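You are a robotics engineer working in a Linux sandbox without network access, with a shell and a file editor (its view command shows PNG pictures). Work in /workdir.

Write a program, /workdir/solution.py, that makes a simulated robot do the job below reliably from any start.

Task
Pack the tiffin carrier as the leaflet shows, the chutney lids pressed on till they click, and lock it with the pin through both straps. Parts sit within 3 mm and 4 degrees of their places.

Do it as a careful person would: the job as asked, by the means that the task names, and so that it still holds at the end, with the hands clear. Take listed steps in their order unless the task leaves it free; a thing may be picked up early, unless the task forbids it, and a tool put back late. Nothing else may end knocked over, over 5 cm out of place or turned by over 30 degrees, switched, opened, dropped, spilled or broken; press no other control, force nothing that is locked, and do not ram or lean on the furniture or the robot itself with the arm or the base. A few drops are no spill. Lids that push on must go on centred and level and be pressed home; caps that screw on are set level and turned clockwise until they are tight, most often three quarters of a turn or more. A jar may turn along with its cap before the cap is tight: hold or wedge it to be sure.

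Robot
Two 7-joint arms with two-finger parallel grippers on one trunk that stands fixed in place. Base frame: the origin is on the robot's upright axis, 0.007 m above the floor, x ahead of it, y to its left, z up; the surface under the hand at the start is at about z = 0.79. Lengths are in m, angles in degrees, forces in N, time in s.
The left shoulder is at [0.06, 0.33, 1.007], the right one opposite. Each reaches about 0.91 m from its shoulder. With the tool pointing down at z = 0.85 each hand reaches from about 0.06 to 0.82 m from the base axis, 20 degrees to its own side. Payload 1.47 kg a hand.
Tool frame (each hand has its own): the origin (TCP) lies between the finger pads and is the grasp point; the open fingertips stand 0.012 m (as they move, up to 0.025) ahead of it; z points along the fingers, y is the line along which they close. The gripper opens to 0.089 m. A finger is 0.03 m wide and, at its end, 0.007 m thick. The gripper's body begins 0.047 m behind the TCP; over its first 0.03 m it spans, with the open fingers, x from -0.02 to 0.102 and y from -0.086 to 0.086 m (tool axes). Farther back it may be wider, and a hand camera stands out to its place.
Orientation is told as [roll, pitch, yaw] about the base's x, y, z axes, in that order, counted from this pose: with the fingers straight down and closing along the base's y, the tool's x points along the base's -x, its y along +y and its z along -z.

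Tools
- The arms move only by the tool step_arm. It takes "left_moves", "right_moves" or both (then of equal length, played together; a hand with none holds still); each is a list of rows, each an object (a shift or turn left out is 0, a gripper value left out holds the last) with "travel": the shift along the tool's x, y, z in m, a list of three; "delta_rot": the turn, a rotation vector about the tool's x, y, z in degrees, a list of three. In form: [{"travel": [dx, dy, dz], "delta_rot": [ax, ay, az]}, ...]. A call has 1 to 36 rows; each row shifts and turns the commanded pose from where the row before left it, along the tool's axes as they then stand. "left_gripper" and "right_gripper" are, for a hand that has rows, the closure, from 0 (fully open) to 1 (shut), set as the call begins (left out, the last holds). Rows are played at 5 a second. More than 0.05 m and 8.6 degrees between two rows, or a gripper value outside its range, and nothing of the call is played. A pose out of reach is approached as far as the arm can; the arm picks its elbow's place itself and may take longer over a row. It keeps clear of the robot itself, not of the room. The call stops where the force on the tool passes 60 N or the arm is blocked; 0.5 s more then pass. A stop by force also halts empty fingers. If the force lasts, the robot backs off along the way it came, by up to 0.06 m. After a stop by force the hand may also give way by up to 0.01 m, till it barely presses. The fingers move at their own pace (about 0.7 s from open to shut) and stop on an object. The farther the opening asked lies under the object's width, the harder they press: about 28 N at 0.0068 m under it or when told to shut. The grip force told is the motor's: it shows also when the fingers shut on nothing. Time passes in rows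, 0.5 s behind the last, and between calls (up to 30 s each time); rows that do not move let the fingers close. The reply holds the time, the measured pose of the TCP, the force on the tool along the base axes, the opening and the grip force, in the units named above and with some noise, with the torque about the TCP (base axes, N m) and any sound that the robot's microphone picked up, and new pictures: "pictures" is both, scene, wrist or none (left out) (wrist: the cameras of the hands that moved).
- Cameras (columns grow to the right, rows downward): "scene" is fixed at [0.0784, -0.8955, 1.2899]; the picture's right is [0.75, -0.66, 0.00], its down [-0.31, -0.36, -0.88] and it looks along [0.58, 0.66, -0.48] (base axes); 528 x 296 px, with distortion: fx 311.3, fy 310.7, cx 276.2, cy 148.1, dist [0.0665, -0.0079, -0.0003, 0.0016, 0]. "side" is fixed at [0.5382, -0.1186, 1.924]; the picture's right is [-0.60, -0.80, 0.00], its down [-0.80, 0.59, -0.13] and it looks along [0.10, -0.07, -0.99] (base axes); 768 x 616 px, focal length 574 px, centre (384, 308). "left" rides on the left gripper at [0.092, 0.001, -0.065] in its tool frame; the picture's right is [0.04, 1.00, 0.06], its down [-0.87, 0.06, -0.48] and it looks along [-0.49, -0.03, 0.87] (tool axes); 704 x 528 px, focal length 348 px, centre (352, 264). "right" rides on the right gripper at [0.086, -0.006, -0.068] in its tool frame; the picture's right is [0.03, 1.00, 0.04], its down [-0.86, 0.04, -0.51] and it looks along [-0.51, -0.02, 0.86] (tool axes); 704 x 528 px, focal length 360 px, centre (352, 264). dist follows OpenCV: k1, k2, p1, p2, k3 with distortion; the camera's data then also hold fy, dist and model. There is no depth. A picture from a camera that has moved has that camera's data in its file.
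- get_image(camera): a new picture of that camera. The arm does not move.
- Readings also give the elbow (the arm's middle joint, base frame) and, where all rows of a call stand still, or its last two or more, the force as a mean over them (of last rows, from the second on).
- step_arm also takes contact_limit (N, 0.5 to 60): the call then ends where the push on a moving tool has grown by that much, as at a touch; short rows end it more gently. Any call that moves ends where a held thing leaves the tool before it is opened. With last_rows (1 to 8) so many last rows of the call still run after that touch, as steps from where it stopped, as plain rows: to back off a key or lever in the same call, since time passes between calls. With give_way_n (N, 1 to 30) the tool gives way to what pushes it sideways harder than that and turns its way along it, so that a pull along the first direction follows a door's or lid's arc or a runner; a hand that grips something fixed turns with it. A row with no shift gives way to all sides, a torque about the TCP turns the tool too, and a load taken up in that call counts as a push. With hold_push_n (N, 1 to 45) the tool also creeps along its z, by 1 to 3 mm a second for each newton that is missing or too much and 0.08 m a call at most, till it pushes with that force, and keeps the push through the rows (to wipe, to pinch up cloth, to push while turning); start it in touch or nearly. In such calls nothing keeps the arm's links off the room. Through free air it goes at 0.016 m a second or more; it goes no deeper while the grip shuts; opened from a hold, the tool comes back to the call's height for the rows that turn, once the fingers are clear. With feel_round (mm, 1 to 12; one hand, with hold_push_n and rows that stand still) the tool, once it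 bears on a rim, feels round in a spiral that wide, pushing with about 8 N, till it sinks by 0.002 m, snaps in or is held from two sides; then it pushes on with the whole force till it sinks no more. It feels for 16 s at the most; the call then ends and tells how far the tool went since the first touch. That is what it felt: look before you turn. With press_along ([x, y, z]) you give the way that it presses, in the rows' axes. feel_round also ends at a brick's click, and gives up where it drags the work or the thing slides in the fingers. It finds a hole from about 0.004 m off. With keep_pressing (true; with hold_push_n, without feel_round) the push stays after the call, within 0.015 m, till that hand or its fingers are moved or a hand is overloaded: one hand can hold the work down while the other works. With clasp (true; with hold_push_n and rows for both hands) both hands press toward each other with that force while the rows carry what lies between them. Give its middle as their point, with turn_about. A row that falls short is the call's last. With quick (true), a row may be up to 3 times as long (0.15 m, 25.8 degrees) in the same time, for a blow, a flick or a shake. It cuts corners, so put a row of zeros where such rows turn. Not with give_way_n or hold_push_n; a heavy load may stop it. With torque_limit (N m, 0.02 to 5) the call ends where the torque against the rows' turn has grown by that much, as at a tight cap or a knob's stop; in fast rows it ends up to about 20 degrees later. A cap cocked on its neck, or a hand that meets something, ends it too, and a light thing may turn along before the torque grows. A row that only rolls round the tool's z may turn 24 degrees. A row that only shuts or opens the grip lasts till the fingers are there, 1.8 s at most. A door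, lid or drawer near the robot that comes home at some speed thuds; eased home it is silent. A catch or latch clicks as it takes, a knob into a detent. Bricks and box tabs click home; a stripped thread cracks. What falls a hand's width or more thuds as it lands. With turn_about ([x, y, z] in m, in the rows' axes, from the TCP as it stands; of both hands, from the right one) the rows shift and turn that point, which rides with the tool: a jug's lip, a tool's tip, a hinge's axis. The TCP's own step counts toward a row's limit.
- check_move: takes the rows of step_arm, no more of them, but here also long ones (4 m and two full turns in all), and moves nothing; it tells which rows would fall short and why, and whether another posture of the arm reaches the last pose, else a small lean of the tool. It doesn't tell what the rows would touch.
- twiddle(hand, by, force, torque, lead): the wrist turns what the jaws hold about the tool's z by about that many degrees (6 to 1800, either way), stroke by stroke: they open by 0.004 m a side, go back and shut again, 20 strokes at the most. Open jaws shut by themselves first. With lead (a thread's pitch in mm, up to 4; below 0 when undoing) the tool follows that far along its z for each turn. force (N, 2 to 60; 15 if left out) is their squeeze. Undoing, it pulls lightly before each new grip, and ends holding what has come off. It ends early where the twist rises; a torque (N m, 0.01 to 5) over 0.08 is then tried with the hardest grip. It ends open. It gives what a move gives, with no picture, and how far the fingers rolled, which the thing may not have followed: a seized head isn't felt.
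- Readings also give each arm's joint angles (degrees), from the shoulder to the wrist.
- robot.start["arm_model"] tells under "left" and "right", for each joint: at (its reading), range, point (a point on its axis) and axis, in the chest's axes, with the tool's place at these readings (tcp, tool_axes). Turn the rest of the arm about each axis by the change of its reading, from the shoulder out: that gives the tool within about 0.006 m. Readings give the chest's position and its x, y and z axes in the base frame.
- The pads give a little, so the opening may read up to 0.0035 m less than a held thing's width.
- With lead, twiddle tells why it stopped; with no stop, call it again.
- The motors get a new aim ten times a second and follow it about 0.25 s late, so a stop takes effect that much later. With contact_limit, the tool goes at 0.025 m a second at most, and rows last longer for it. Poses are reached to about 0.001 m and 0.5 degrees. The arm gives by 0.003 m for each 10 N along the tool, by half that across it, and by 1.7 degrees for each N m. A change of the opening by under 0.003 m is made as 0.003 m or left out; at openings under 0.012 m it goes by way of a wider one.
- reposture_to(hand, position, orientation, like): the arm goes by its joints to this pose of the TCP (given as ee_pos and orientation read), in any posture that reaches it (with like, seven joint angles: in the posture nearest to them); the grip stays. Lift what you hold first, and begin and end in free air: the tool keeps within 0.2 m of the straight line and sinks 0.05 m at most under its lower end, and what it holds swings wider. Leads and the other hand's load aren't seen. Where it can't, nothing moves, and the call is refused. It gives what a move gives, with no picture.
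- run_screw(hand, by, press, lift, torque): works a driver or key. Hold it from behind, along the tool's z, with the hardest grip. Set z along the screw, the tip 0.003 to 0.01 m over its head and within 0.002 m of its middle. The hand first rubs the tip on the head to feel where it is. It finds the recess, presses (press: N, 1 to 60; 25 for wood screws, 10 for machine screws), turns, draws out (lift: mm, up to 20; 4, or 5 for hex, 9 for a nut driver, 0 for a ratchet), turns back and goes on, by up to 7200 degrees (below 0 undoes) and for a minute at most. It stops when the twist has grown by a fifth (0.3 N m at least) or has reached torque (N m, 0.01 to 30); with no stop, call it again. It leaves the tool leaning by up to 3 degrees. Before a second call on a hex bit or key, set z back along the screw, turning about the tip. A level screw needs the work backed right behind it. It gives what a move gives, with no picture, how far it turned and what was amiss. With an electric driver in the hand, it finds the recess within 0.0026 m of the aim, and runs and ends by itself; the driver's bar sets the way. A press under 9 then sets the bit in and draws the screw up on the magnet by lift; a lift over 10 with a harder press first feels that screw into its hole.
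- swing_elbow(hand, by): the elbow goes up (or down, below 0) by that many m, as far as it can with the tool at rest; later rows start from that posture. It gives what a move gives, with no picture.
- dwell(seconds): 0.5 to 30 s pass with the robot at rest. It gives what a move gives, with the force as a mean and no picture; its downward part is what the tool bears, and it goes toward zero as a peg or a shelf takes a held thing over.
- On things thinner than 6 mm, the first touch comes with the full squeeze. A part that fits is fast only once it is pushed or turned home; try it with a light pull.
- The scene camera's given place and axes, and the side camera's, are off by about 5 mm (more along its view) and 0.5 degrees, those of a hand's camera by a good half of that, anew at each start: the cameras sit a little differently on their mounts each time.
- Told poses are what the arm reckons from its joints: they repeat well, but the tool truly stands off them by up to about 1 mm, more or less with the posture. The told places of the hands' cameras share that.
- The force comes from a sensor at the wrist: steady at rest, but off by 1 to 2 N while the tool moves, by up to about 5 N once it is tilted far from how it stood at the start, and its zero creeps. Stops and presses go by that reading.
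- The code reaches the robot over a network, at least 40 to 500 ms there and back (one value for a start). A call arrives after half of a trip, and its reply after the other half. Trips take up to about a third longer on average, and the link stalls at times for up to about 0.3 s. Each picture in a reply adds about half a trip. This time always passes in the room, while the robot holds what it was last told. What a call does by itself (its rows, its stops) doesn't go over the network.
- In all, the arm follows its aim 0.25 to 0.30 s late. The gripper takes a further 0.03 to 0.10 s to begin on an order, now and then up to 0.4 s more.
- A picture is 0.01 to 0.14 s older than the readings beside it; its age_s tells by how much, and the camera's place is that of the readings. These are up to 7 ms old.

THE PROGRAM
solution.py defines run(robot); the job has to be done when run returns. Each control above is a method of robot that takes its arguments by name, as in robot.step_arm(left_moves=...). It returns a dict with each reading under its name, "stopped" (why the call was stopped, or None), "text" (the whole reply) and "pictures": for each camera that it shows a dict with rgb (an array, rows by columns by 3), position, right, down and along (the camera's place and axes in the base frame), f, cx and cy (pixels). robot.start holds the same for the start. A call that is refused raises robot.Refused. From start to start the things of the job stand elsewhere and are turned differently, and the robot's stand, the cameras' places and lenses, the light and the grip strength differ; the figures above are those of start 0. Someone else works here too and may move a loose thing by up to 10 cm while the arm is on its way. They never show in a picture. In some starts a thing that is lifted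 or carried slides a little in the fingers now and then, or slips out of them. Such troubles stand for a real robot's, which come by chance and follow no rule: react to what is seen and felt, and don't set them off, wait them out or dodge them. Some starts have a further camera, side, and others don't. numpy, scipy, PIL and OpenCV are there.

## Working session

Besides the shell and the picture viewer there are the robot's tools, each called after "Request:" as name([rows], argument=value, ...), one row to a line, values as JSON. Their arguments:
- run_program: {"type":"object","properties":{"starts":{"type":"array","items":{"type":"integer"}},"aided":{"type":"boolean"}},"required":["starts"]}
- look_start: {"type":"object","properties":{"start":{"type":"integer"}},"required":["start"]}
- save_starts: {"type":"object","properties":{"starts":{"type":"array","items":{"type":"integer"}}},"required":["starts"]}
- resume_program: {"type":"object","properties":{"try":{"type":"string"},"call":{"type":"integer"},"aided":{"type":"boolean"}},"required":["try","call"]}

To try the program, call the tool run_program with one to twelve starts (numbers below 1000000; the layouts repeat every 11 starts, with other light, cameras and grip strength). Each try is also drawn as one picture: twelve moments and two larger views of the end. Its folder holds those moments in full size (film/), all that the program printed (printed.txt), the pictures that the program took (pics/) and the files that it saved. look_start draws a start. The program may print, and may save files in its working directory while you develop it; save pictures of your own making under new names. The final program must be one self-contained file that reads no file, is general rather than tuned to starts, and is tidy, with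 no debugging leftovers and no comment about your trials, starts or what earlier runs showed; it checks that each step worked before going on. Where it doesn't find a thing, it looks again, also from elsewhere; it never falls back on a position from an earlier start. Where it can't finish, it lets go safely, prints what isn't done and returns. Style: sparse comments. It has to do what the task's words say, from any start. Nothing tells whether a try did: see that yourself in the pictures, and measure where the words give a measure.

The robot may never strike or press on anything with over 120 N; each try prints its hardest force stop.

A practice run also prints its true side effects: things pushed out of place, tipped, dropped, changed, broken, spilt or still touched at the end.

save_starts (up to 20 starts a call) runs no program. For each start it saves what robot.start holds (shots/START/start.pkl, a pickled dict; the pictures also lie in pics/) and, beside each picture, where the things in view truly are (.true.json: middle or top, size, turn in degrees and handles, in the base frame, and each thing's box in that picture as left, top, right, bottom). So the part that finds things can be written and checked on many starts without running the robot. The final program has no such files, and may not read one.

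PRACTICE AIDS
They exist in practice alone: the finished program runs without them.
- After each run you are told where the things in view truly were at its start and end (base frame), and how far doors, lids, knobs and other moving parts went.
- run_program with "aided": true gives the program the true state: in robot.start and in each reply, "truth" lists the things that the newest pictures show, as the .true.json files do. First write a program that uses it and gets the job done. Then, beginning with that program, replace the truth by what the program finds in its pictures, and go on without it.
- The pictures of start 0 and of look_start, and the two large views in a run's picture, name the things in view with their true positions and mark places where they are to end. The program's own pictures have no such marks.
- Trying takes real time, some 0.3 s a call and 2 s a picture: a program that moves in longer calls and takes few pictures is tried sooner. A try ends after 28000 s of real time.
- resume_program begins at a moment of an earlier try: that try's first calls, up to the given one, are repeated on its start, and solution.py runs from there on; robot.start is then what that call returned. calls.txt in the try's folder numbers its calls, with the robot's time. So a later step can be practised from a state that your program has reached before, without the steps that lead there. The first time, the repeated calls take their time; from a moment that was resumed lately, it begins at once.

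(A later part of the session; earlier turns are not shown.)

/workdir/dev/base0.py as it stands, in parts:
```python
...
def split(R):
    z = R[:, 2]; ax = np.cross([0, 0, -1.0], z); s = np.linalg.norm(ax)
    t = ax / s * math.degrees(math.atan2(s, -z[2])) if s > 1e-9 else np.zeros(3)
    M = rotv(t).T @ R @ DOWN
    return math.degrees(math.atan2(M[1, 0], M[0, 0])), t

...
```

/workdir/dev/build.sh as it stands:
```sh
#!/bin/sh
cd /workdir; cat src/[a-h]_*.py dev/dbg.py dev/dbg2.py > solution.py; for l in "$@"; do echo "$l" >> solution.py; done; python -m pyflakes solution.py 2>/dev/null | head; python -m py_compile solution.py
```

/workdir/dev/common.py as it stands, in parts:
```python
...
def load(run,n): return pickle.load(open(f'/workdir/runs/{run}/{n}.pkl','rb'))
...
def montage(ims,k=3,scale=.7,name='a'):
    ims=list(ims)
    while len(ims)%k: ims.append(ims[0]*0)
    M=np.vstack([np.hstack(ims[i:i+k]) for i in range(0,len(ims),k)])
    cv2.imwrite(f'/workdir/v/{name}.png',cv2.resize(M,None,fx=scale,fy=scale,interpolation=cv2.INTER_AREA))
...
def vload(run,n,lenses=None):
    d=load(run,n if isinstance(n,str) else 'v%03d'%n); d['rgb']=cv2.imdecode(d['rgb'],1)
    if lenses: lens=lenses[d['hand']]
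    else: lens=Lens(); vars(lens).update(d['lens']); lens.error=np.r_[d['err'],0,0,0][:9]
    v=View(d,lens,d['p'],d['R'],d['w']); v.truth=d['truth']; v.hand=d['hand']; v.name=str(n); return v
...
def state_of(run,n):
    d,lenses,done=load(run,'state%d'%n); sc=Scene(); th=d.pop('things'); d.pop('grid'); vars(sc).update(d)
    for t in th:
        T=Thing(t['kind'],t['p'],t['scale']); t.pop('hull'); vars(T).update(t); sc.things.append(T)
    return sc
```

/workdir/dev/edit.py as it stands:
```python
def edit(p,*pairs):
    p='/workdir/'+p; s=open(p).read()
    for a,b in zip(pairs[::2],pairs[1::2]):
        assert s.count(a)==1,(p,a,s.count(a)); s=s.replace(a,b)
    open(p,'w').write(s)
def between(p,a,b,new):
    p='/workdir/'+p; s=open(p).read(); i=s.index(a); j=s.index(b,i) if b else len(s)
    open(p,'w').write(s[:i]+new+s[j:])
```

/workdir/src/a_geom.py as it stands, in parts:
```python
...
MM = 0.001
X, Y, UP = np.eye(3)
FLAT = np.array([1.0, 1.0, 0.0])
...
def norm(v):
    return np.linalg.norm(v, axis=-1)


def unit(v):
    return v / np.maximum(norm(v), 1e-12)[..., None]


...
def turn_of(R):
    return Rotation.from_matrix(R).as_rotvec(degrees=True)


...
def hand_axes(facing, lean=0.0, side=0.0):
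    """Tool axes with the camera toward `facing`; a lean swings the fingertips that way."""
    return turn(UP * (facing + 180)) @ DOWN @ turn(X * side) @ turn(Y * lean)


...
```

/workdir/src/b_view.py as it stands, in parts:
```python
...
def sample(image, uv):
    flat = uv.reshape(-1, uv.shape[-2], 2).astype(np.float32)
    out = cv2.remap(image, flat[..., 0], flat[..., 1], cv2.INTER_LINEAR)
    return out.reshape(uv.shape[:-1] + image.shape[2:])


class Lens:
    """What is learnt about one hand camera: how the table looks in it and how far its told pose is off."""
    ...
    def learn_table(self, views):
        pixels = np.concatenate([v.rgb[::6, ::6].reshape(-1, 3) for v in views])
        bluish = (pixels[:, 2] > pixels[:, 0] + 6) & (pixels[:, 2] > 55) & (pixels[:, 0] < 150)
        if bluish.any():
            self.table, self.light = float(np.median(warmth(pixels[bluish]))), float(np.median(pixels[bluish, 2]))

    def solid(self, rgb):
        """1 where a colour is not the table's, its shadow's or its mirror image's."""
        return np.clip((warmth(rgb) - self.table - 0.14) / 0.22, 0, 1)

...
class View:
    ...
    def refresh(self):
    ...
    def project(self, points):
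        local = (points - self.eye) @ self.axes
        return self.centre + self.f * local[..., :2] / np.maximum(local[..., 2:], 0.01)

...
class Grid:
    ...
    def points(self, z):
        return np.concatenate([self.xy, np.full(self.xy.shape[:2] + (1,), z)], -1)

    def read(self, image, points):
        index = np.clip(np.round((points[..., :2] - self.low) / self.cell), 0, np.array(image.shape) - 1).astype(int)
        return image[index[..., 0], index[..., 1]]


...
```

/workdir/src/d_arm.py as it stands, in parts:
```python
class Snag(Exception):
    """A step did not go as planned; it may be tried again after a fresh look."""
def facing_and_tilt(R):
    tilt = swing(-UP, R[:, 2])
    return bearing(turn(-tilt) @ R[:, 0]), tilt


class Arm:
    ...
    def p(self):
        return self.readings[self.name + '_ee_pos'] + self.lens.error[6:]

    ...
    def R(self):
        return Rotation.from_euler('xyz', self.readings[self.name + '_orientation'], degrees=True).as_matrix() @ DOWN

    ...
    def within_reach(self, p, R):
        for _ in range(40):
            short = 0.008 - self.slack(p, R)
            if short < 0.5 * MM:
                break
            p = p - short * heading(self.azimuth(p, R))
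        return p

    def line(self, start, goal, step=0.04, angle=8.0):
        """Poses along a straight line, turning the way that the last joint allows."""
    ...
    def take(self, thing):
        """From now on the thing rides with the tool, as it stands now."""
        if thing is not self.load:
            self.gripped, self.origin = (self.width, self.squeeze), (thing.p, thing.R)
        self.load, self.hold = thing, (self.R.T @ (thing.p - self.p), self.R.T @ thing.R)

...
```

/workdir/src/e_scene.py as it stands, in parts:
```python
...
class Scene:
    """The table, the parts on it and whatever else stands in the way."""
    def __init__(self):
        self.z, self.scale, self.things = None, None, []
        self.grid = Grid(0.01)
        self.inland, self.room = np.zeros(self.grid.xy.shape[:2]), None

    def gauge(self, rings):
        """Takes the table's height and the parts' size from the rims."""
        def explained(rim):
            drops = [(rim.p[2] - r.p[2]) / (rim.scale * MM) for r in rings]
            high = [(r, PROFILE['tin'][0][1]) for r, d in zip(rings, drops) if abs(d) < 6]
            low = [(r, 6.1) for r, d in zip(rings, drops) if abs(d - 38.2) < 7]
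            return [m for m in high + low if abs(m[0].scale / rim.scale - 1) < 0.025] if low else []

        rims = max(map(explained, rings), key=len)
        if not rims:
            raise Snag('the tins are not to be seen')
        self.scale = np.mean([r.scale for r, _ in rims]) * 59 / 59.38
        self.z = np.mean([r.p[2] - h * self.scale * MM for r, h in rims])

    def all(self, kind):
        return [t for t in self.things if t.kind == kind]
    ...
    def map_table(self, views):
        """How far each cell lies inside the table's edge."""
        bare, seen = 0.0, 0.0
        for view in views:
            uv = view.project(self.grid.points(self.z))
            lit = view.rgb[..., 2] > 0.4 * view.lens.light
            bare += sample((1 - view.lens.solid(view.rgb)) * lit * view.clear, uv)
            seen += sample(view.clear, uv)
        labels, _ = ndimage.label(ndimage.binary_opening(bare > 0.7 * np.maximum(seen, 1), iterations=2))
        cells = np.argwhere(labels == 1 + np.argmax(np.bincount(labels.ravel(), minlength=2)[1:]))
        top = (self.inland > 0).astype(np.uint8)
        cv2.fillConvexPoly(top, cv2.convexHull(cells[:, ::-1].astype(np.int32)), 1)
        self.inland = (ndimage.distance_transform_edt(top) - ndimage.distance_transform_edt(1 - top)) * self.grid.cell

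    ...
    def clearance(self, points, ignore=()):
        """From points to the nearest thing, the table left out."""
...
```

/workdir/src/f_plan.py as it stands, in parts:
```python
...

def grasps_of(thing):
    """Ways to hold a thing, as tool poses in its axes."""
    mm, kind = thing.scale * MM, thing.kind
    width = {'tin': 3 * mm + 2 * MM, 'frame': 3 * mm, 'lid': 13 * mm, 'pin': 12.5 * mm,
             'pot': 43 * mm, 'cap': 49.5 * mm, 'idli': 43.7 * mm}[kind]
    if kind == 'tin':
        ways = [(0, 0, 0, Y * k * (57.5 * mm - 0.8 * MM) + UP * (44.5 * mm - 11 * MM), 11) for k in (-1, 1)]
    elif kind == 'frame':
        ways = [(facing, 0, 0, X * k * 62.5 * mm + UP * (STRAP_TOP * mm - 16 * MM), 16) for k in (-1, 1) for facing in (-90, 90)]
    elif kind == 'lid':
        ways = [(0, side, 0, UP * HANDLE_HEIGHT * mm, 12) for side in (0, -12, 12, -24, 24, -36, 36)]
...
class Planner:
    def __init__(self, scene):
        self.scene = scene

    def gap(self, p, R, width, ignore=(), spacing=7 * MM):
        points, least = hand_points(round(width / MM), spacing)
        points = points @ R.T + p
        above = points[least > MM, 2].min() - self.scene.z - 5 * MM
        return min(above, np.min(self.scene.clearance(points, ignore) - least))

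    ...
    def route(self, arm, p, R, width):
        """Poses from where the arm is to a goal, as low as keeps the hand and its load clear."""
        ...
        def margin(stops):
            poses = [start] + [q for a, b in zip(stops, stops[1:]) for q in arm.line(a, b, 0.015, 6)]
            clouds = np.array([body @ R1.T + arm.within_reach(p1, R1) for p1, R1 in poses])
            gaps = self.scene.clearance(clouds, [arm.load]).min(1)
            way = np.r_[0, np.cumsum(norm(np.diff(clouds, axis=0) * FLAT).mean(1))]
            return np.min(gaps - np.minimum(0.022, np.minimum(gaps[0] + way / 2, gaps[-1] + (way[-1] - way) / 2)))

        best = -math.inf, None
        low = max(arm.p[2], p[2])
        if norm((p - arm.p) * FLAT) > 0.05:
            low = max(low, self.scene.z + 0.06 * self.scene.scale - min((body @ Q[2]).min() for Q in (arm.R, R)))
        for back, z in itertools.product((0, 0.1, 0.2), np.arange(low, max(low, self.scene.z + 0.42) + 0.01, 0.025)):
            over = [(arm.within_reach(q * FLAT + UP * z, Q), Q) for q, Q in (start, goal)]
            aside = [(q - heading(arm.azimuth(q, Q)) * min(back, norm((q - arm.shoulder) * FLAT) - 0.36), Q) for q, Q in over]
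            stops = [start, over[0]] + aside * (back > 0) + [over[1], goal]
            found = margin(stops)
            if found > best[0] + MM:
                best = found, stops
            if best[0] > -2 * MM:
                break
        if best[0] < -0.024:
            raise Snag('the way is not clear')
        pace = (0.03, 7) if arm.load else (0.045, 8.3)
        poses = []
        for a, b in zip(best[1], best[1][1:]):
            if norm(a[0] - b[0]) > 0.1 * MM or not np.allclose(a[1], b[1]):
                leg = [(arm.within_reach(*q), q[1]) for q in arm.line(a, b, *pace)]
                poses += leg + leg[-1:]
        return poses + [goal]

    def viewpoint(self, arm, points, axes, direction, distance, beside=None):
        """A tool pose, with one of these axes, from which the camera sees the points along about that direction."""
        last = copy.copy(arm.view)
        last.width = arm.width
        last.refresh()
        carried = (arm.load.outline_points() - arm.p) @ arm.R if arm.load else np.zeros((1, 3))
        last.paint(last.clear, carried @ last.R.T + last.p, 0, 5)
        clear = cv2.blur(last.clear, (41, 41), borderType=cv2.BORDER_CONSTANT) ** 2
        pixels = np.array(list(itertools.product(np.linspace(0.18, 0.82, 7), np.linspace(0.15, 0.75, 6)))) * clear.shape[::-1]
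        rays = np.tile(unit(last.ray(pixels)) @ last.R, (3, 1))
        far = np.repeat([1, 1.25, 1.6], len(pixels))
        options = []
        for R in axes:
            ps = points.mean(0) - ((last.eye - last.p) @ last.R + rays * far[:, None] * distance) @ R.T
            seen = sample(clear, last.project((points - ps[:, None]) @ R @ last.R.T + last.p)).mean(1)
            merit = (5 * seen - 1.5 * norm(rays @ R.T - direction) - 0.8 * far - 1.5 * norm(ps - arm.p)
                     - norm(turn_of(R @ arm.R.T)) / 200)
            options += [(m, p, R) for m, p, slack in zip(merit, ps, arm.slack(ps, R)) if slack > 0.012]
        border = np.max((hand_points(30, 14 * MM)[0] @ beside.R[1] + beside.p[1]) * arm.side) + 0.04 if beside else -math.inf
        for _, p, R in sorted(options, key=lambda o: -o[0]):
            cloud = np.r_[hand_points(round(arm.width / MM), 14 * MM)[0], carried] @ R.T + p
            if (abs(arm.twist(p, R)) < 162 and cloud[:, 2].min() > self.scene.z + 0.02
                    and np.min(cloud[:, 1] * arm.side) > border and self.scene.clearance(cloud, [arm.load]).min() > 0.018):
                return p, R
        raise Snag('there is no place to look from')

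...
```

```bash
cd /workdir; ls runs/017_start22 | grep -v "^v[0-9]" | head -30; cat dev/s.sh dev/l.sh dev/g.sh; grep -n "SNAG\|=====\|> set_aside\|> look_round" runs/017_start22/log.txt | cut -c1-110 | head -50; df -h /workdir | tail -1
```

```text
calls.txt
film
film.png
fits.pkl
log.txt
pics
printed.txt
solution.py
state124.pkl
state147.pkl
state226.pkl
state258.pkl
state285.pkl
state342.pkl
state361.pkl
state380.pkl
state415.pkl
state448.pkl
state456.pkl
state479.pkl
state535.pkl
state582.pkl
state627.pkl
state671.pkl
state718.pkl
state83.pkl
#!/bin/sh
# s.sh RUN k n : the n log lines before the k-th snag
awk -v k=$2 -v n=${3:-10} '/SNAG/ { if (!prev) { c++; if (c==k) { for (i=NR-n;i<NR;i++) print L[i]; print; exit } } prev=1; next } { prev=0; L[NR]=$0 }' /workdir/runs/$1/log.txt | grep -v "] look v" | sed 's/  */ /g; s/\[ /[/g; s/ \]/]/g; s/TRUTH //; s/ q7 [-0-9,]*//' | cut -c1-${4:-160}
#!/bin/sh
# l.sh RUN from to : log lines between call numbers
awk -v a=$2 -v b=$3 '{ if (match($0,/\[[0-9]+\]/)) n=substr($0,RSTART+1,RLENGTH-2)+0; if (n>=a && n<=b) print }' /workdir/runs/$1/log.txt | sed 's/  */ /g; s/ q7 [-0-9,]*//; s/\[ /[/g; s/ \]/]/g; s/stopped in row [0-9]* ([a-z]* hand)://; s/in row [0-9]* ([a-z]* hand)://' | cut -c1-${4:-175}
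#!/bin/sh
# g.sh RUN 'from regex' 'to regex' [width]
awk -v a="$2" -v b="$3" '$0~a{on=1} on{print} on&&$0~b&&$0!~a{on=0}' /workdir/runs/$1/log.txt | grep -v "] look v\|fit frame\|^STATE" | sed 's/  */ /g; s/\[ /[/g; s/ \]/]/g; s/TRUTH //; s/ q7 [-0-9,]*//; s/ t[0-9]* / /' | cut -c1-${4:-150}
7:> look_round [4] 0
45:> set_aside [39] tin [ 0.49   -0.39    0.7893]
69:> set_aside [55] cap [ 0.49   -0.39    0.7893]
113:===== the frame
116:===== the lower tin
184:===== the idlis
187:< SNAG pack no idli is to be seen
188:< SNAG pack_idlis no idli is to be seen
193:> look_round [127] 1
218:===== the idlis
311:< SNAG pack the idli slipped in the fingers
312:< SNAG pack_idlis the idli slipped in the fingers
319:> look_round [206] 2
344:===== the idlis
362:> set_aside [230] idli [ 0.4911 -0.3908  0.7893]
363:< SNAG set_aside the idli cannot be got at
364:< SNAG fetch the idli cannot be got at
365:< SNAG pack the idli cannot be got at
366:< SNAG pack_idlis the idli cannot be got at
372:> look_round [234] 3
403:===== the idlis
468:===== the upper tin
565:===== the red pot
601:===== the green pot
637:===== the lid of the red pot
697:===== the lid of the green pot
755:===== the check of the pots
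783:===== the lid
824:===== the pin
862:< SNAG watch_pin the left arm does not reach
863:< SNAG thread the left arm does not reach
868:< SNAG lock the left arm does not reach
886:> look_round [515] 4
911:===== the pin
937:< SNAG watch_pin the left arm does not reach
938:< SNAG thread the left arm does not reach
942:< SNAG lock the left arm does not reach
960:> look_round [562] 5
985:===== the pin
1011:< SNAG watch_pin the left arm does not reach
1012:< SNAG thread the left arm does not reach
1016:< SNAG lock the left arm does not reach
1032:> look_round [607] 6
1057:===== the pin
1083:< SNAG watch_pin the left arm does not reach
1084:< SNAG thread the left arm does not reach
1088:< SNAG lock the left arm does not reach
1103:> look_round [651] 7
1128:===== the pin
1154:< SNAG watch_pin the left arm does not reach
/dev/vda        252G  8.4G   73G  11% /
```

View /workdir/runs/017_start26/film.png

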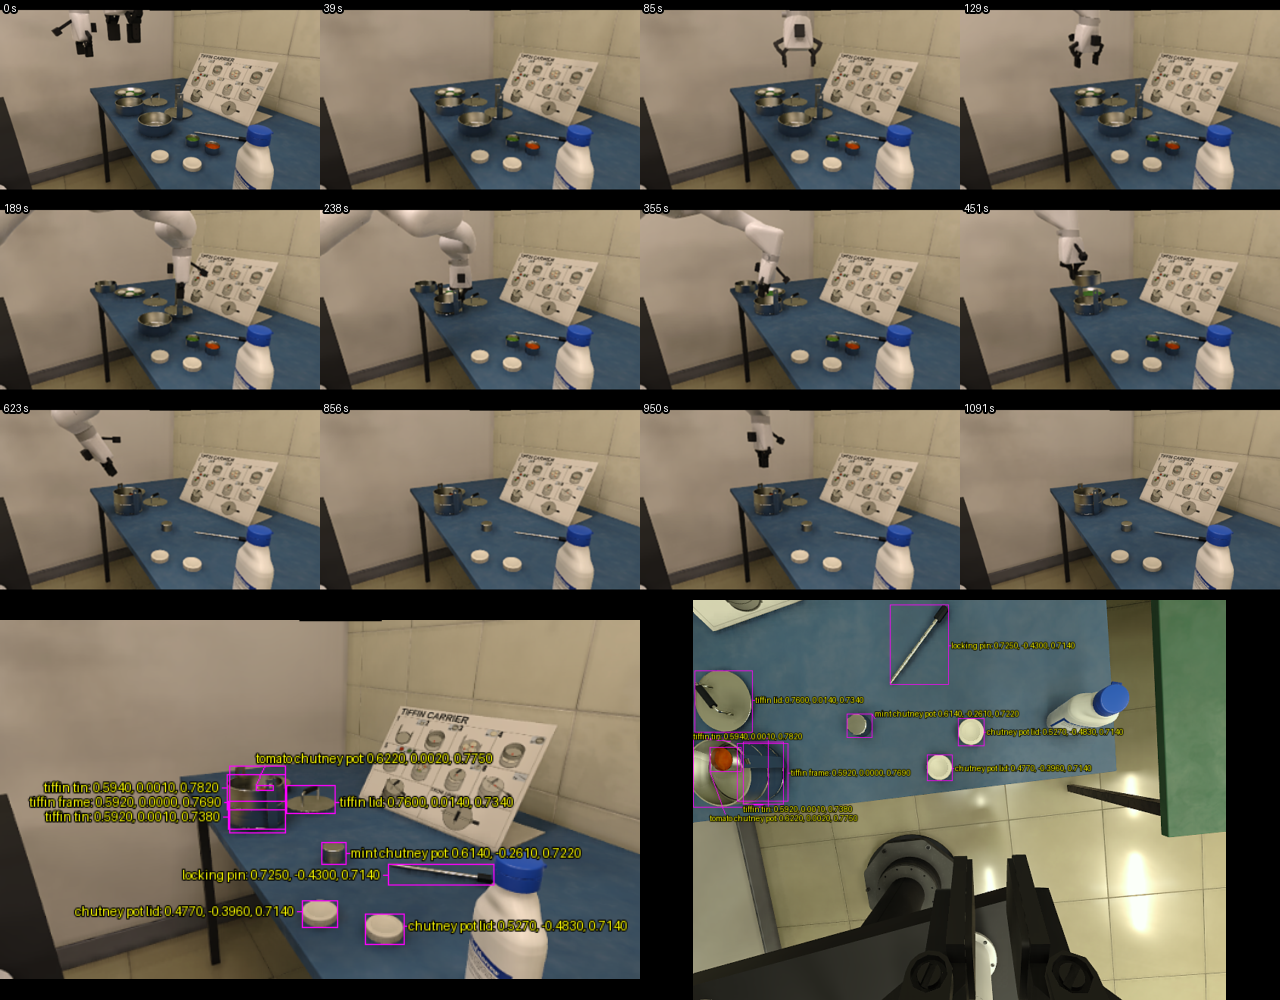

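```bash
cd /workdir && dev/s.sh 017_start26 1 8 190; for f in runs/01[2-7]*/log.txt; do awk -v f=$f '/^> pick/{k=$4; t0=""} /^< pick/{t0=last} / t[0-9]+ [lr] n/{match($0,/ t[0-9]+/); last=substr($0,RSTART+2,RLENGTH-2); if ($0~/RAISED|left the tool/) {match($0,/n[0-9]+ \[[^]]*\]/); print substr(f,6,11),k,last-t0,substr($0,RSTART,RLENGTH)}}' $f; done | head -40
```

```text
 [209] t548 r n5 [0.6184 -0.4048 0.7787] err [0.5 -0.5 0.4] 0.3 F [0.9 -0. -1.2] M [0. 0.09 0.01] w 59.2/0.0 
 fit pot green 0.85 moved [-0.1 -0.2 0.] [0. 0. 0.] d [0.4 -0.5 0.5] tilt 0.0/0 v058
 [211] t552 r n1 [0.6179 -0.404 0.742] err [0. 0.3 -0.] 0.3 F [0.5 0. -0.6] M [0.01 0.09 0.01] w 59.2/0.1 3 
 [212] t554 r n0 [0.6179 -0.4038 0.7421] F [0.4 0.1 -0.6] M [-0.01 0.09 0.02] w 46.4/16.8 
 [213] t555 r n1 [0.6174 -0.404 0.754] err [-0.5 0.1 -0.] 0.1 F [0.7 0.4 -1.3] M [-0.04 0.14 0.03] w 46.4/16.7 
< pick right
 [215] t561 r n21 [0.5987 -0.2555 0.929] err [28.3 -205.9 0.4] 5.2 F [0.4 -0. -0.5] M [0.02 0.07 0.01] w 40.3/0.2 RAISED thud
< SNAG fetch the pot slipped in the fingers
012_start0/ tin 2 n31 [ 0.5841 -0.2106  1.0445]
012_start6/ idli 2 n32 [0.6834 0.1949 0.8872]
013_start0/ pot 5 n32 [ 0.5361 -0.2372  1.0879]
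013_start0/ pot 2 n25 [ 0.5843 -0.4774  0.9344]
013_start0/ pot 13 n24 [ 0.5787 -0.4824  1.0714]
013_start2/ pin 989 n1 [ 0.7965 -0.1775  0.7395]
013_start2/ pin 1052 n1 [ 0.802  -0.181   0.7401]
013_start2/ pin 1184 n1 [ 0.8228 -0.178   0.7393]
013_start2/ pin 1249 n1 [ 0.8243 -0.1773  0.7392]
013_start2/ pin 1314 n1 [ 0.8263 -0.1787  0.7382]
014_start4/ tin 134 n1 [ 0.5926 -0.0739  0.7725]
015_start0/ pot 7 n29 [ 0.5717 -0.2296  1.1228]
015_start4/ tin 199 n1 [ 0.5743 -0.3007  0.7719]
015_start4/ tin 204 n5 [ 0.574  -0.3006  0.7907]
015_start4/ idli 7 n31 [0.6896 0.0715 0.9215]
016_start10 idli 257 n0 [0.6439 0.2022 0.7207]
016_start5/ lid 4 n22 [0.8129 0.0541 0.851 ]
016_start6/ lid 690 n1 [0.7531 0.0256 0.7614]
017_start22 idli 17 n2 [ 0.5159 -0.3959  0.8592]
017_start24 idli 5 n55 [0.5386 0.4434 0.8981]
017_start24 pin 4 n18 [ 0.8007 -0.18    0.8491]
017_start26 pot 6 n21 [ 0.5987 -0.2555  0.929 ]
017_start30 pin 5 n14 [ 0.6079 -0.2839  0.9334]
017_start32 tin 157 n1 [ 0.6404 -0.0879  0.7559]
017_start32 pot 7 n27 [ 0.5381 -0.0933  0.9685]
```

```bash
cd /workdir && cat dev/m.py; python dev/m.py 017_start22 0 1 2 3 4 5 6 7
```

```text
exec(open('/workdir/dev/common.py').read())
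run=sys.argv[1]; ims=[]
for n in sys.argv[2:]:
    im=cv2.imdecode(load(run,'v%03d'%int(n))['rgb'],1)[...,::-1].copy(); cv2.putText(im,n,(5,25),0,.9,(0,255,255),2); ims.append(im)
n=len(ims); montage(ims,*((1,1) if n==1 else (2,1) if n==2 else (2,.85) if n<=4 else (3,.66) if n<=6 else (4,.5)))
```

View /workdir/v/a.png

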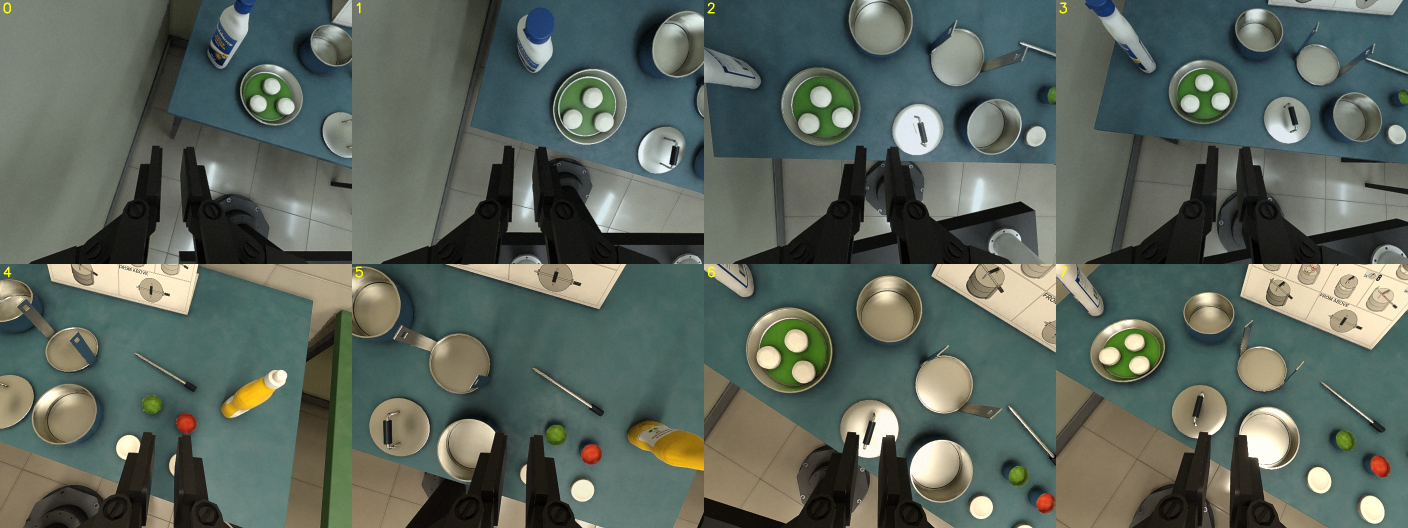

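```bash
cd /workdir && sed -n 36,46p runs/017_start22/log.txt | cut -c1-150; cat > /tmp/t4.py <<'EOF'
exec(open('/workdir/dev/common.py').read())
run='017_start22'
for n in (83,147):
    sc=state_of(run,n); print(sc.z,sc.scale)
    for t in sc.things: print('  ',t.name,t.p,round(t.yaw))
sc=state_of(run,83)
ims=[cv2.resize(cv2.applyColorMap(np.clip(m[::-1,::-1]*1200+40,0,255).astype(np.uint8),cv2.COLORMAP_JET),None,fx=3,fy=3,interpolation=0) for m in (sc.inland,sc.room[0],sc.room[4],sc.room[9])]
montage(ims,2,1)
EOF
python /tmp/t4.py
```

```text
  [32] t92 l n34 [ 0.5195 -0.0881  0.9791] err [ 0.3  1.5 -1.8] 0.3 F [ 0.5 -0.3 -0.8] M [-0.01  0.01 -0.02] w 88.9/0.0 q7 23,24,31,90,-34,64,-104   
  [33] look v012 left
  [34] t97 l n20 [ 0.5704 -0.0076  0.9609] err [0.3 0.3 0.2] 0.2 F [ 0.2  0.6 -0.4] M [-0.11  0.02 -0.02] w 88.9/0.0 q7 -4,20,34,105,20,43,-69   
  [35] look v013 left
  [36] t103 l n21 [ 0.5922 -0.0568  0.9698] err [-0.6 -0.3 -0.7] 0.4 F [ 0.   0.2 -0.1] M [-0.01 -0.03 -0.02] w 88.9/0.0 q7 32,41,7,58,-5,81,50   
  [37] look v014 left
  [38] t108 l n17 [ 0.5038 -0.0883  0.9648] err [ 0.  -0.7  0.3] 0.3 F [ 0.1  0.  -0.1] M [ 0.    0.   -0.01] w 88.9/0.0 q7 50,37,-8,65,-2,86,141   
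  [39] look v015 left
> bring_frame [39]
> set_aside [39] tin [ 0.49   -0.39    0.7893]
> pick [39] tin (right tilt0 ([ 0.5389 -0.2675  0.7893] ))
0.7892811274479403 1.2997130863749928
   frame [ 0.49   -0.39    0.7893] -100
   tin [ 0.44   -0.72    0.7893] -60
   red pot [ 0.5416 -0.5742  0.7893] 0
   green pot [ 0.585  -0.4779  0.7893] 0
   cap [ 0.65   -0.4     0.7893] 0
   cap [ 0.4327 -0.5688  0.7893] 0
   pin [ 0.6544 -0.5854  0.7971] -119
0.7892811274479403 1.2997130863749928
   frame [ 0.4908 -0.3906  0.7893] -100
   tin [ 0.4906 -0.392   0.7951] 70
   tin [ 0.859  -0.0174  0.7893] 0
   lid [ 0.5681 -0.0712  0.7893] -177
   dish [0.6901 0.1835 0.7893] 0
   red pot [ 0.5417 -0.5742  0.7893] 0
   green pot [ 0.5852 -0.4778  0.7893] 0
   cap [ 0.6504 -0.4006  0.7893] 0
   cap [ 0.4329 -0.5685  0.7893] 0
   pin [ 0.6547 -0.5854  0.7971] -119
   idli [0.7191 0.1781 0.7941] 0
   idli [0.656  0.2287 0.7941] 0
   idli [0.6519 0.1354 0.7941] 0
```

View /workdir/v/a.png

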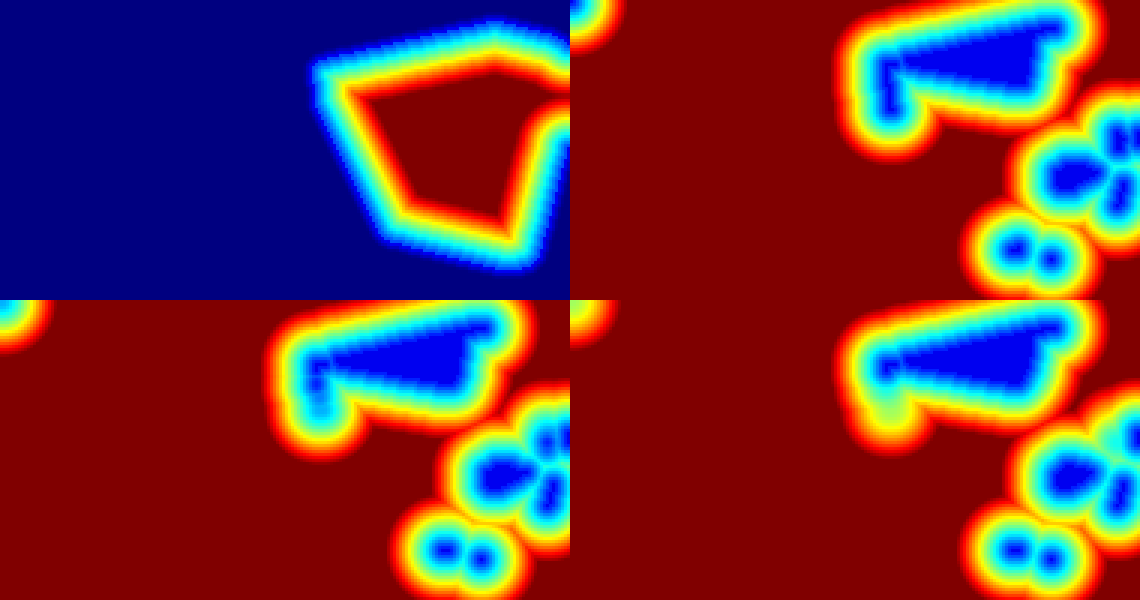

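```bash
cd /workdir && cat >> dev/common.py <<'EOF'
def first_sweep(run):
    lenses={'left':Lens(),'right':Lens()}
    for i in (14,15,16,17,18,19,20,21,22,23,24,25,26,27,28,29,30,35,40,45,50,55):
        try: d=load(run,'v%03d'%i)
        except FileNotFoundError: break
        if d['err'].any(): lenses[d['hand']].error=d['err']
    S=[vload(run,i,lenses) for i in range(8)]
    for v in S: v.told_p=v.told_p+v.lens.error[6:]; v.refresh()
    for l in lenses.values(): l.learn_table([v for v in S if v.lens is l])
    n=min(int(f.split('state')[-1][:-4]) for f in glob.glob(f'/workdir/runs/{run}/state*.pkl'))
    old=state_of(run,n); sc=Scene(); sc.z,sc.scale=old.z,old.scale
    return sc,S
EOF
cat > /tmp/t4.py <<'EOF'
exec(open('/workdir/dev/common.py').read())
ims=[]
for run in ['017_start%d'%k for k in range(22,33)]+['016_start%d'%k for k in (1,3,5,6,7,8,9,10)]+['015_start0']:
    self,views=first_sweep(run)
    bare, seen = 0.0, 0.0
    for view in views:
        uv = view.project(self.grid.points(self.z))
        lit = view.rgb[..., 2] > 0.4 * view.lens.light
        bare += sample((1 - view.lens.solid(view.rgb)) * lit * view.clear, uv)
        seen += sample(view.clear, uv)
    f=bare/np.maximum(seen,1)
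    labels, _ = ndimage.label(ndimage.binary_opening(f > 0.7, iterations=2))
    big=labels == 1 + np.argmax(np.bincount(labels.ravel(), minlength=2)[1:])
    im=np.dstack([f*200]*3); im[labels>0]=(0,0,255); im[big]=(0,200,0)
    im=cv2.resize(im[::-1,::-1].astype(np.uint8),None,fx=2,fy=2,interpolation=0); cv2.putText(im,run[4:],(5,190),0,.6,(0,255,255),1); ims.append(im)
montage(ims,4,.85)
EOF
python /tmp/t4.py
```

```text
(no output)
```

View /workdir/v/a.png

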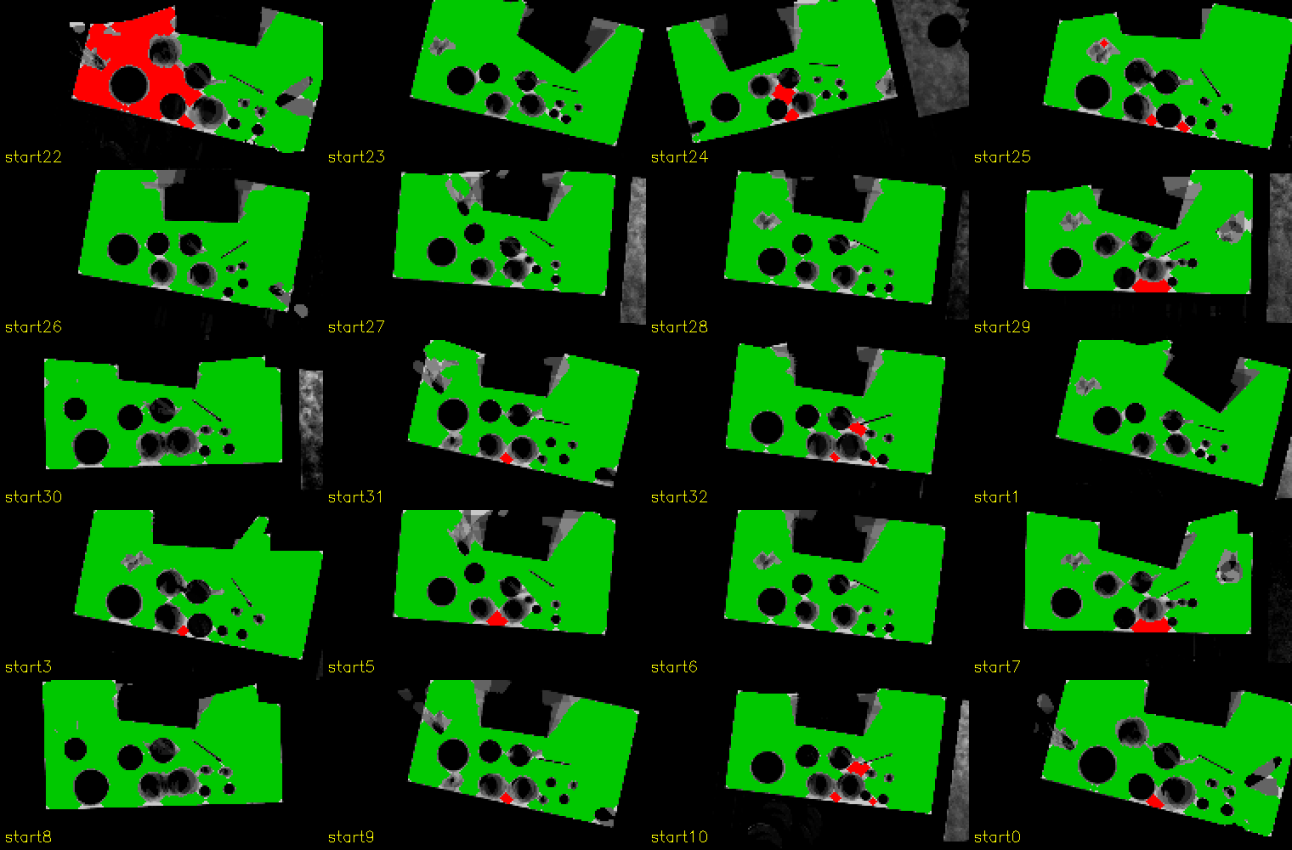

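```bash
cd /workdir && cat > /tmp/e.py <<'EOF'
exec(open('/workdir/dev/edit.py').read())
edit('src/e_scene.py',
"        self.z, self.scale, self.things = None, None, []\n","        self.z, self.scale, self.middle, self.things = None, None, None, []\n",
"""        self.z = np.mean([r.p[2] - h * self.scale * MM for r, h in rims])
""","""        self.z = np.mean([r.p[2] - h * self.scale * MM for r, h in rims])
        self.middle = np.min([norm(self.grid.xy - r.p[:2]) for r, _ in rims], 0) < 0.2
""",
"""        cells = np.argwhere(labels == 1 + np.argmax(np.bincount(labels.ravel(), minlength=2)[1:]))
""","""        cells = np.argwhere(np.isin(labels, labels[self.middle & (labels > 0)]))
        if not len(cells):
            raise Snag('the table is not to be seen')
""")
edit('src/f_plan.py',
"""            low = max(low, self.scene.z + 0.06 * self.scene.scale - min((body @ Q[2]).min() for Q in (arm.R, R)))
""","""            low = max(low, self.above_parts - min((body @ Q[2]).min() for Q in (arm.R, R)))
""",
"""        self.scene = scene

""","""        self.scene = scene

    @property
    def above_parts(self):
        return self.scene.z + 0.06 * self.scene.scale

""",
"np.minimum(0.022, np.minimum(gaps[0]","np.minimum(BERTH, np.minimum(gaps[0]",
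"""

def grasps_of(thing):""","""BERTH = 0.022


def grasps_of(thing):""",
"""                     - norm(turn_of(R @ arm.R.T)) / 200)
""","""                     - norm(turn_of(R @ arm.R.T)) / 200)
            if arm.load:
                merit -= 12 * np.maximum(0.09 - self.scene.grid.read(self.scene.inland, ps + R @ carried.mean(0)), 0)
""")
between('src/f_plan.py',"        pace = (0.03, 7) if arm.load","    def viewpoint(",'''        stops, pace = best[1], (0.03, 7) if arm.load else (0.045, 8.3)
        if arm.load and norm((p - arm.p) * FLAT) > 0.15:
            lower = self.drape(arm, body, stops)
            stops = lower if margin(lower) > min(best[0], 0) - 3 * MM else stops
        poses = [start]
        for a, b in zip(stops, stops[1:]):
            if norm(a[0] - b[0]) > 0.1 * MM or not np.allclose(a[1], b[1]):
                corner = len(poses) > 1 and unit(poses[-1][0] - poses[-2][0]) @ unit(b[0] - a[0]) < 0.7
                poses += poses[-1:] * int(corner) + [(arm.within_reach(*q), q[1]) for q in arm.line(a, b, *pace)]
        return poses[1:] + [goal] * 2

    def drape(self, arm, body, stops):
        """Lets the level part of a route down to just above what lies under it."""
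        height = stops[1][0][2]
        level = [(p * FLAT + UP * height, R) for p, R in stops[:1] + stops[2:-2] + stops[-1:]]
        poses = level[:1] + [q for a, b in zip(level, level[1:]) for q in arm.line(a, b, 0.025, 6)]
        clouds = np.array([body @ R.T + p for p, R in poses])
        drops = clouds[..., 2].min(1) - self.above_parts
        tight = drops > 0
        while tight.any():
            tight[tight] = self.scene.clearance((clouds - UP * drops[:, None, None])[tight], [arm.load]).min(1) < BERTH
            drops[tight] -= 0.012
            tight &= drops > 0
        drops = ndimage.minimum_filter1d(np.maximum(drops, 0), 3)
        for end in (0, -1):
            drops[end] = min(drops[end], height - stops[end][0][2])
        index = np.arange(len(drops))
        drops = np.min(drops + 0.05 * abs(index - index[:, None]), 1)
        return stops[:1] + [(p - UP * drop, R) for (p, R), drop in zip(poses, drops)] + stops[-1:]

''')
EOF
python /tmp/e.py; sed -n 1,9p src/f_plan.py | cut -c1-100; cat dev/t_plan.py | head -30
```

```text
Grasp = collections.namedtuple('Grasp', 'p R width cost')
# Per kind, in mm: how much wider than the thing the fingers stand when they come, and when they lea
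SPARE = {'tin': (18, 12), 'frame': (20, 14), 'lid': (24, 16), 'pin': (13, 13), 'pot': (12, 5), 'cap'
BERTH = 0.022


def grasps_of(thing):
exec(open('/workdir/dev/common.py').read())
def scene_of(k):
    d=pickle.load(open(f'/workdir/dev/scene{k}.pkl','rb')); sc=Scene(); th=d.pop('things'); d.pop('grid'); vars(sc).update(d)
    for t in th:
        T=Thing(t['kind'],t['p'],t['scale'],cue=t['cue']); T.R=t['R']; sc.things.append(T)
    return sc
arms=[Arm(None,{'chest position':[0,0,1.007]},n) for n in ('left','right')]
for k in map(int,sys.argv[1:]):
    sc=scene_of(k); P=Planner(sc); fr=sc.all('frame')[0]; mm=sc.scale*MM
    W,yaw,bl=P.work_site(arms,fr); out=[]; t0=time.time()
    def do(ts,goals,rise):
        for t in sorted(ts,key=lambda t:min(norm(t.p-a.shoulder) for a in arms)):
            if t.packed: continue
            pl=P.choose(arms,t,goals,rise)
            if pl: break
        if not pl: out.append(t.kind+' NONE'); t.p,t.R=goals[0]; return t
        a,g,st,go=pl; f=lambda q,sp:'%.0f/%.0f'%(P.gap(q[0]+q[1]@g.p,q[1]@g.R,g.width+sp*MM,[t])*1e3,a.slack(q[0]+q[1]@g.p,q[1]@g.R)*1e3)
        out.append('%s %s%.0f %s %s'%(t.kind,a.name[0],norm(facing_and_tilt(g.R)[1]),f(st,SPARE[t.kind][0]),f(go,SPARE[t.kind][1]))); t.p,t.R=go; return t
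    for b in bl:
        sp=P.free_spots(arms,b,W); do([b],[(p,turn(UP*y)) for p in sp for y in range(0,360,20)],.03); out.append(str(b.p[:2]))
    do([fr],[(W,turn(UP*yaw))],.03)
    def pack(kind,loc,rise): do(sc.all(kind),alike(kind,fr.world(loc),fr.R@turn(UP*90*(kind=='lid'))),rise*mm).packed=True
    pack('tin',[0,0,4.4],116)
    for a in (90,210,330): pack('idli',heading(a)*28+UP*8.4,55)
    pack('tin',[0,0,44],77)
    for y in (26.5,-26.5): pack('pot',[0,y,48],55)
    for y in (26.5,-26.5): pack('cap',[0,y,65],38)
    pack('lid',[0,0,84.5],36); pack('pin',[80.5,0,98],0)
    print(k,'t%.0f'%(time.time()-t0),W[:2],yaw,' | '.join(out))
```

```bash
cd /workdir && grep STATE runs/017_start26/log.txt | head -8 | tr '\n' ' '; cat > /tmp/t4.py <<'EOF'
exec(open('/workdir/dev/common.py').read())
import re
run='017_start26'
n=int(re.findall(r'STATE (\d+) 5',open(f'/workdir/runs/{run}/log.txt').read())[0])
sc=state_of(run,n); P=Planner(sc)
pot=[t for t in sc.things if t.name=='green pot'][0]
arm=Arm(None,{'chest position':[0,0,1.007],'right_ee_pos':np.array([0.6174,-0.404,0.754]),'right_orientation':[0,0,150],'right_gripper_width':.046,'right_grasp_force':17},'right')
pot.p=pot.p+UP*.012; arm.take(pot)
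t=time.time(); poses=P.route(arm,np.array([.57,-.05,.929]),hand_axes(20,5),.046); print(time.time()-t,sc.z)
for p,R in poses: print(p,round(facing_and_tilt(R)[0]))
EOF
python /tmp/t4.py
```

```text
STATE 69 0 STATE 69 1 STATE 92 2 STATE 154 3 STATE 185 4 STATE 206 5 STATE 244 5 STATE 271 5 0.05851268768310547 0.7093228198260765
[ 0.6174 -0.404   0.7809] -30
[ 0.6174 -0.404   0.8079] -30
[ 0.6174 -0.404   0.8079] -30
[ 0.6142 -0.3804  0.8081] -27
[ 0.6111 -0.3568  0.8082] -23
[ 0.6079 -0.3332  0.8084] -20
[ 0.6048 -0.3096  0.8086] -17
[ 0.6016 -0.286   0.8088] -13
[ 0.5984 -0.2624  0.8089] -10
[ 0.5953 -0.2388  0.8091] -7
[ 0.5921 -0.2152  0.8093] -3
[ 0.589  -0.1916  0.8094] 0
[ 0.5858 -0.168   0.8197] 3
[ 0.5842 -0.1562  0.8447] 5
[ 0.5826 -0.1444  0.8697] 7
[ 0.5811 -0.1326  0.8818] 8
[ 0.5795 -0.1208  0.8939] 10
[ 0.5763 -0.0972  0.894 ] 13
[ 0.5732 -0.0736  0.8942] 17
[ 0.5732 -0.0736  0.8942] 17
[ 0.5716 -0.0618  0.9116] 18
[ 0.57  -0.05   0.929] 20
[ 0.57  -0.05   0.929] 20
[ 0.57  -0.05   0.929] 20
```

```bash
cd /workdir && dev/build.sh "MOST_SNAGS = 7" && python dev/t_scene.py 11 2>&1 | cut -c1-200
```

```text
11 t 8+6 4 dz -0.5 ds -0.000 13  frame 1/-0 tin 2 tin 1 lid 1/0 dish 0 pot 1 pot 1 cap 1 cap 2 pin 2/-1 idli 2 idli 1 idli 2
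```

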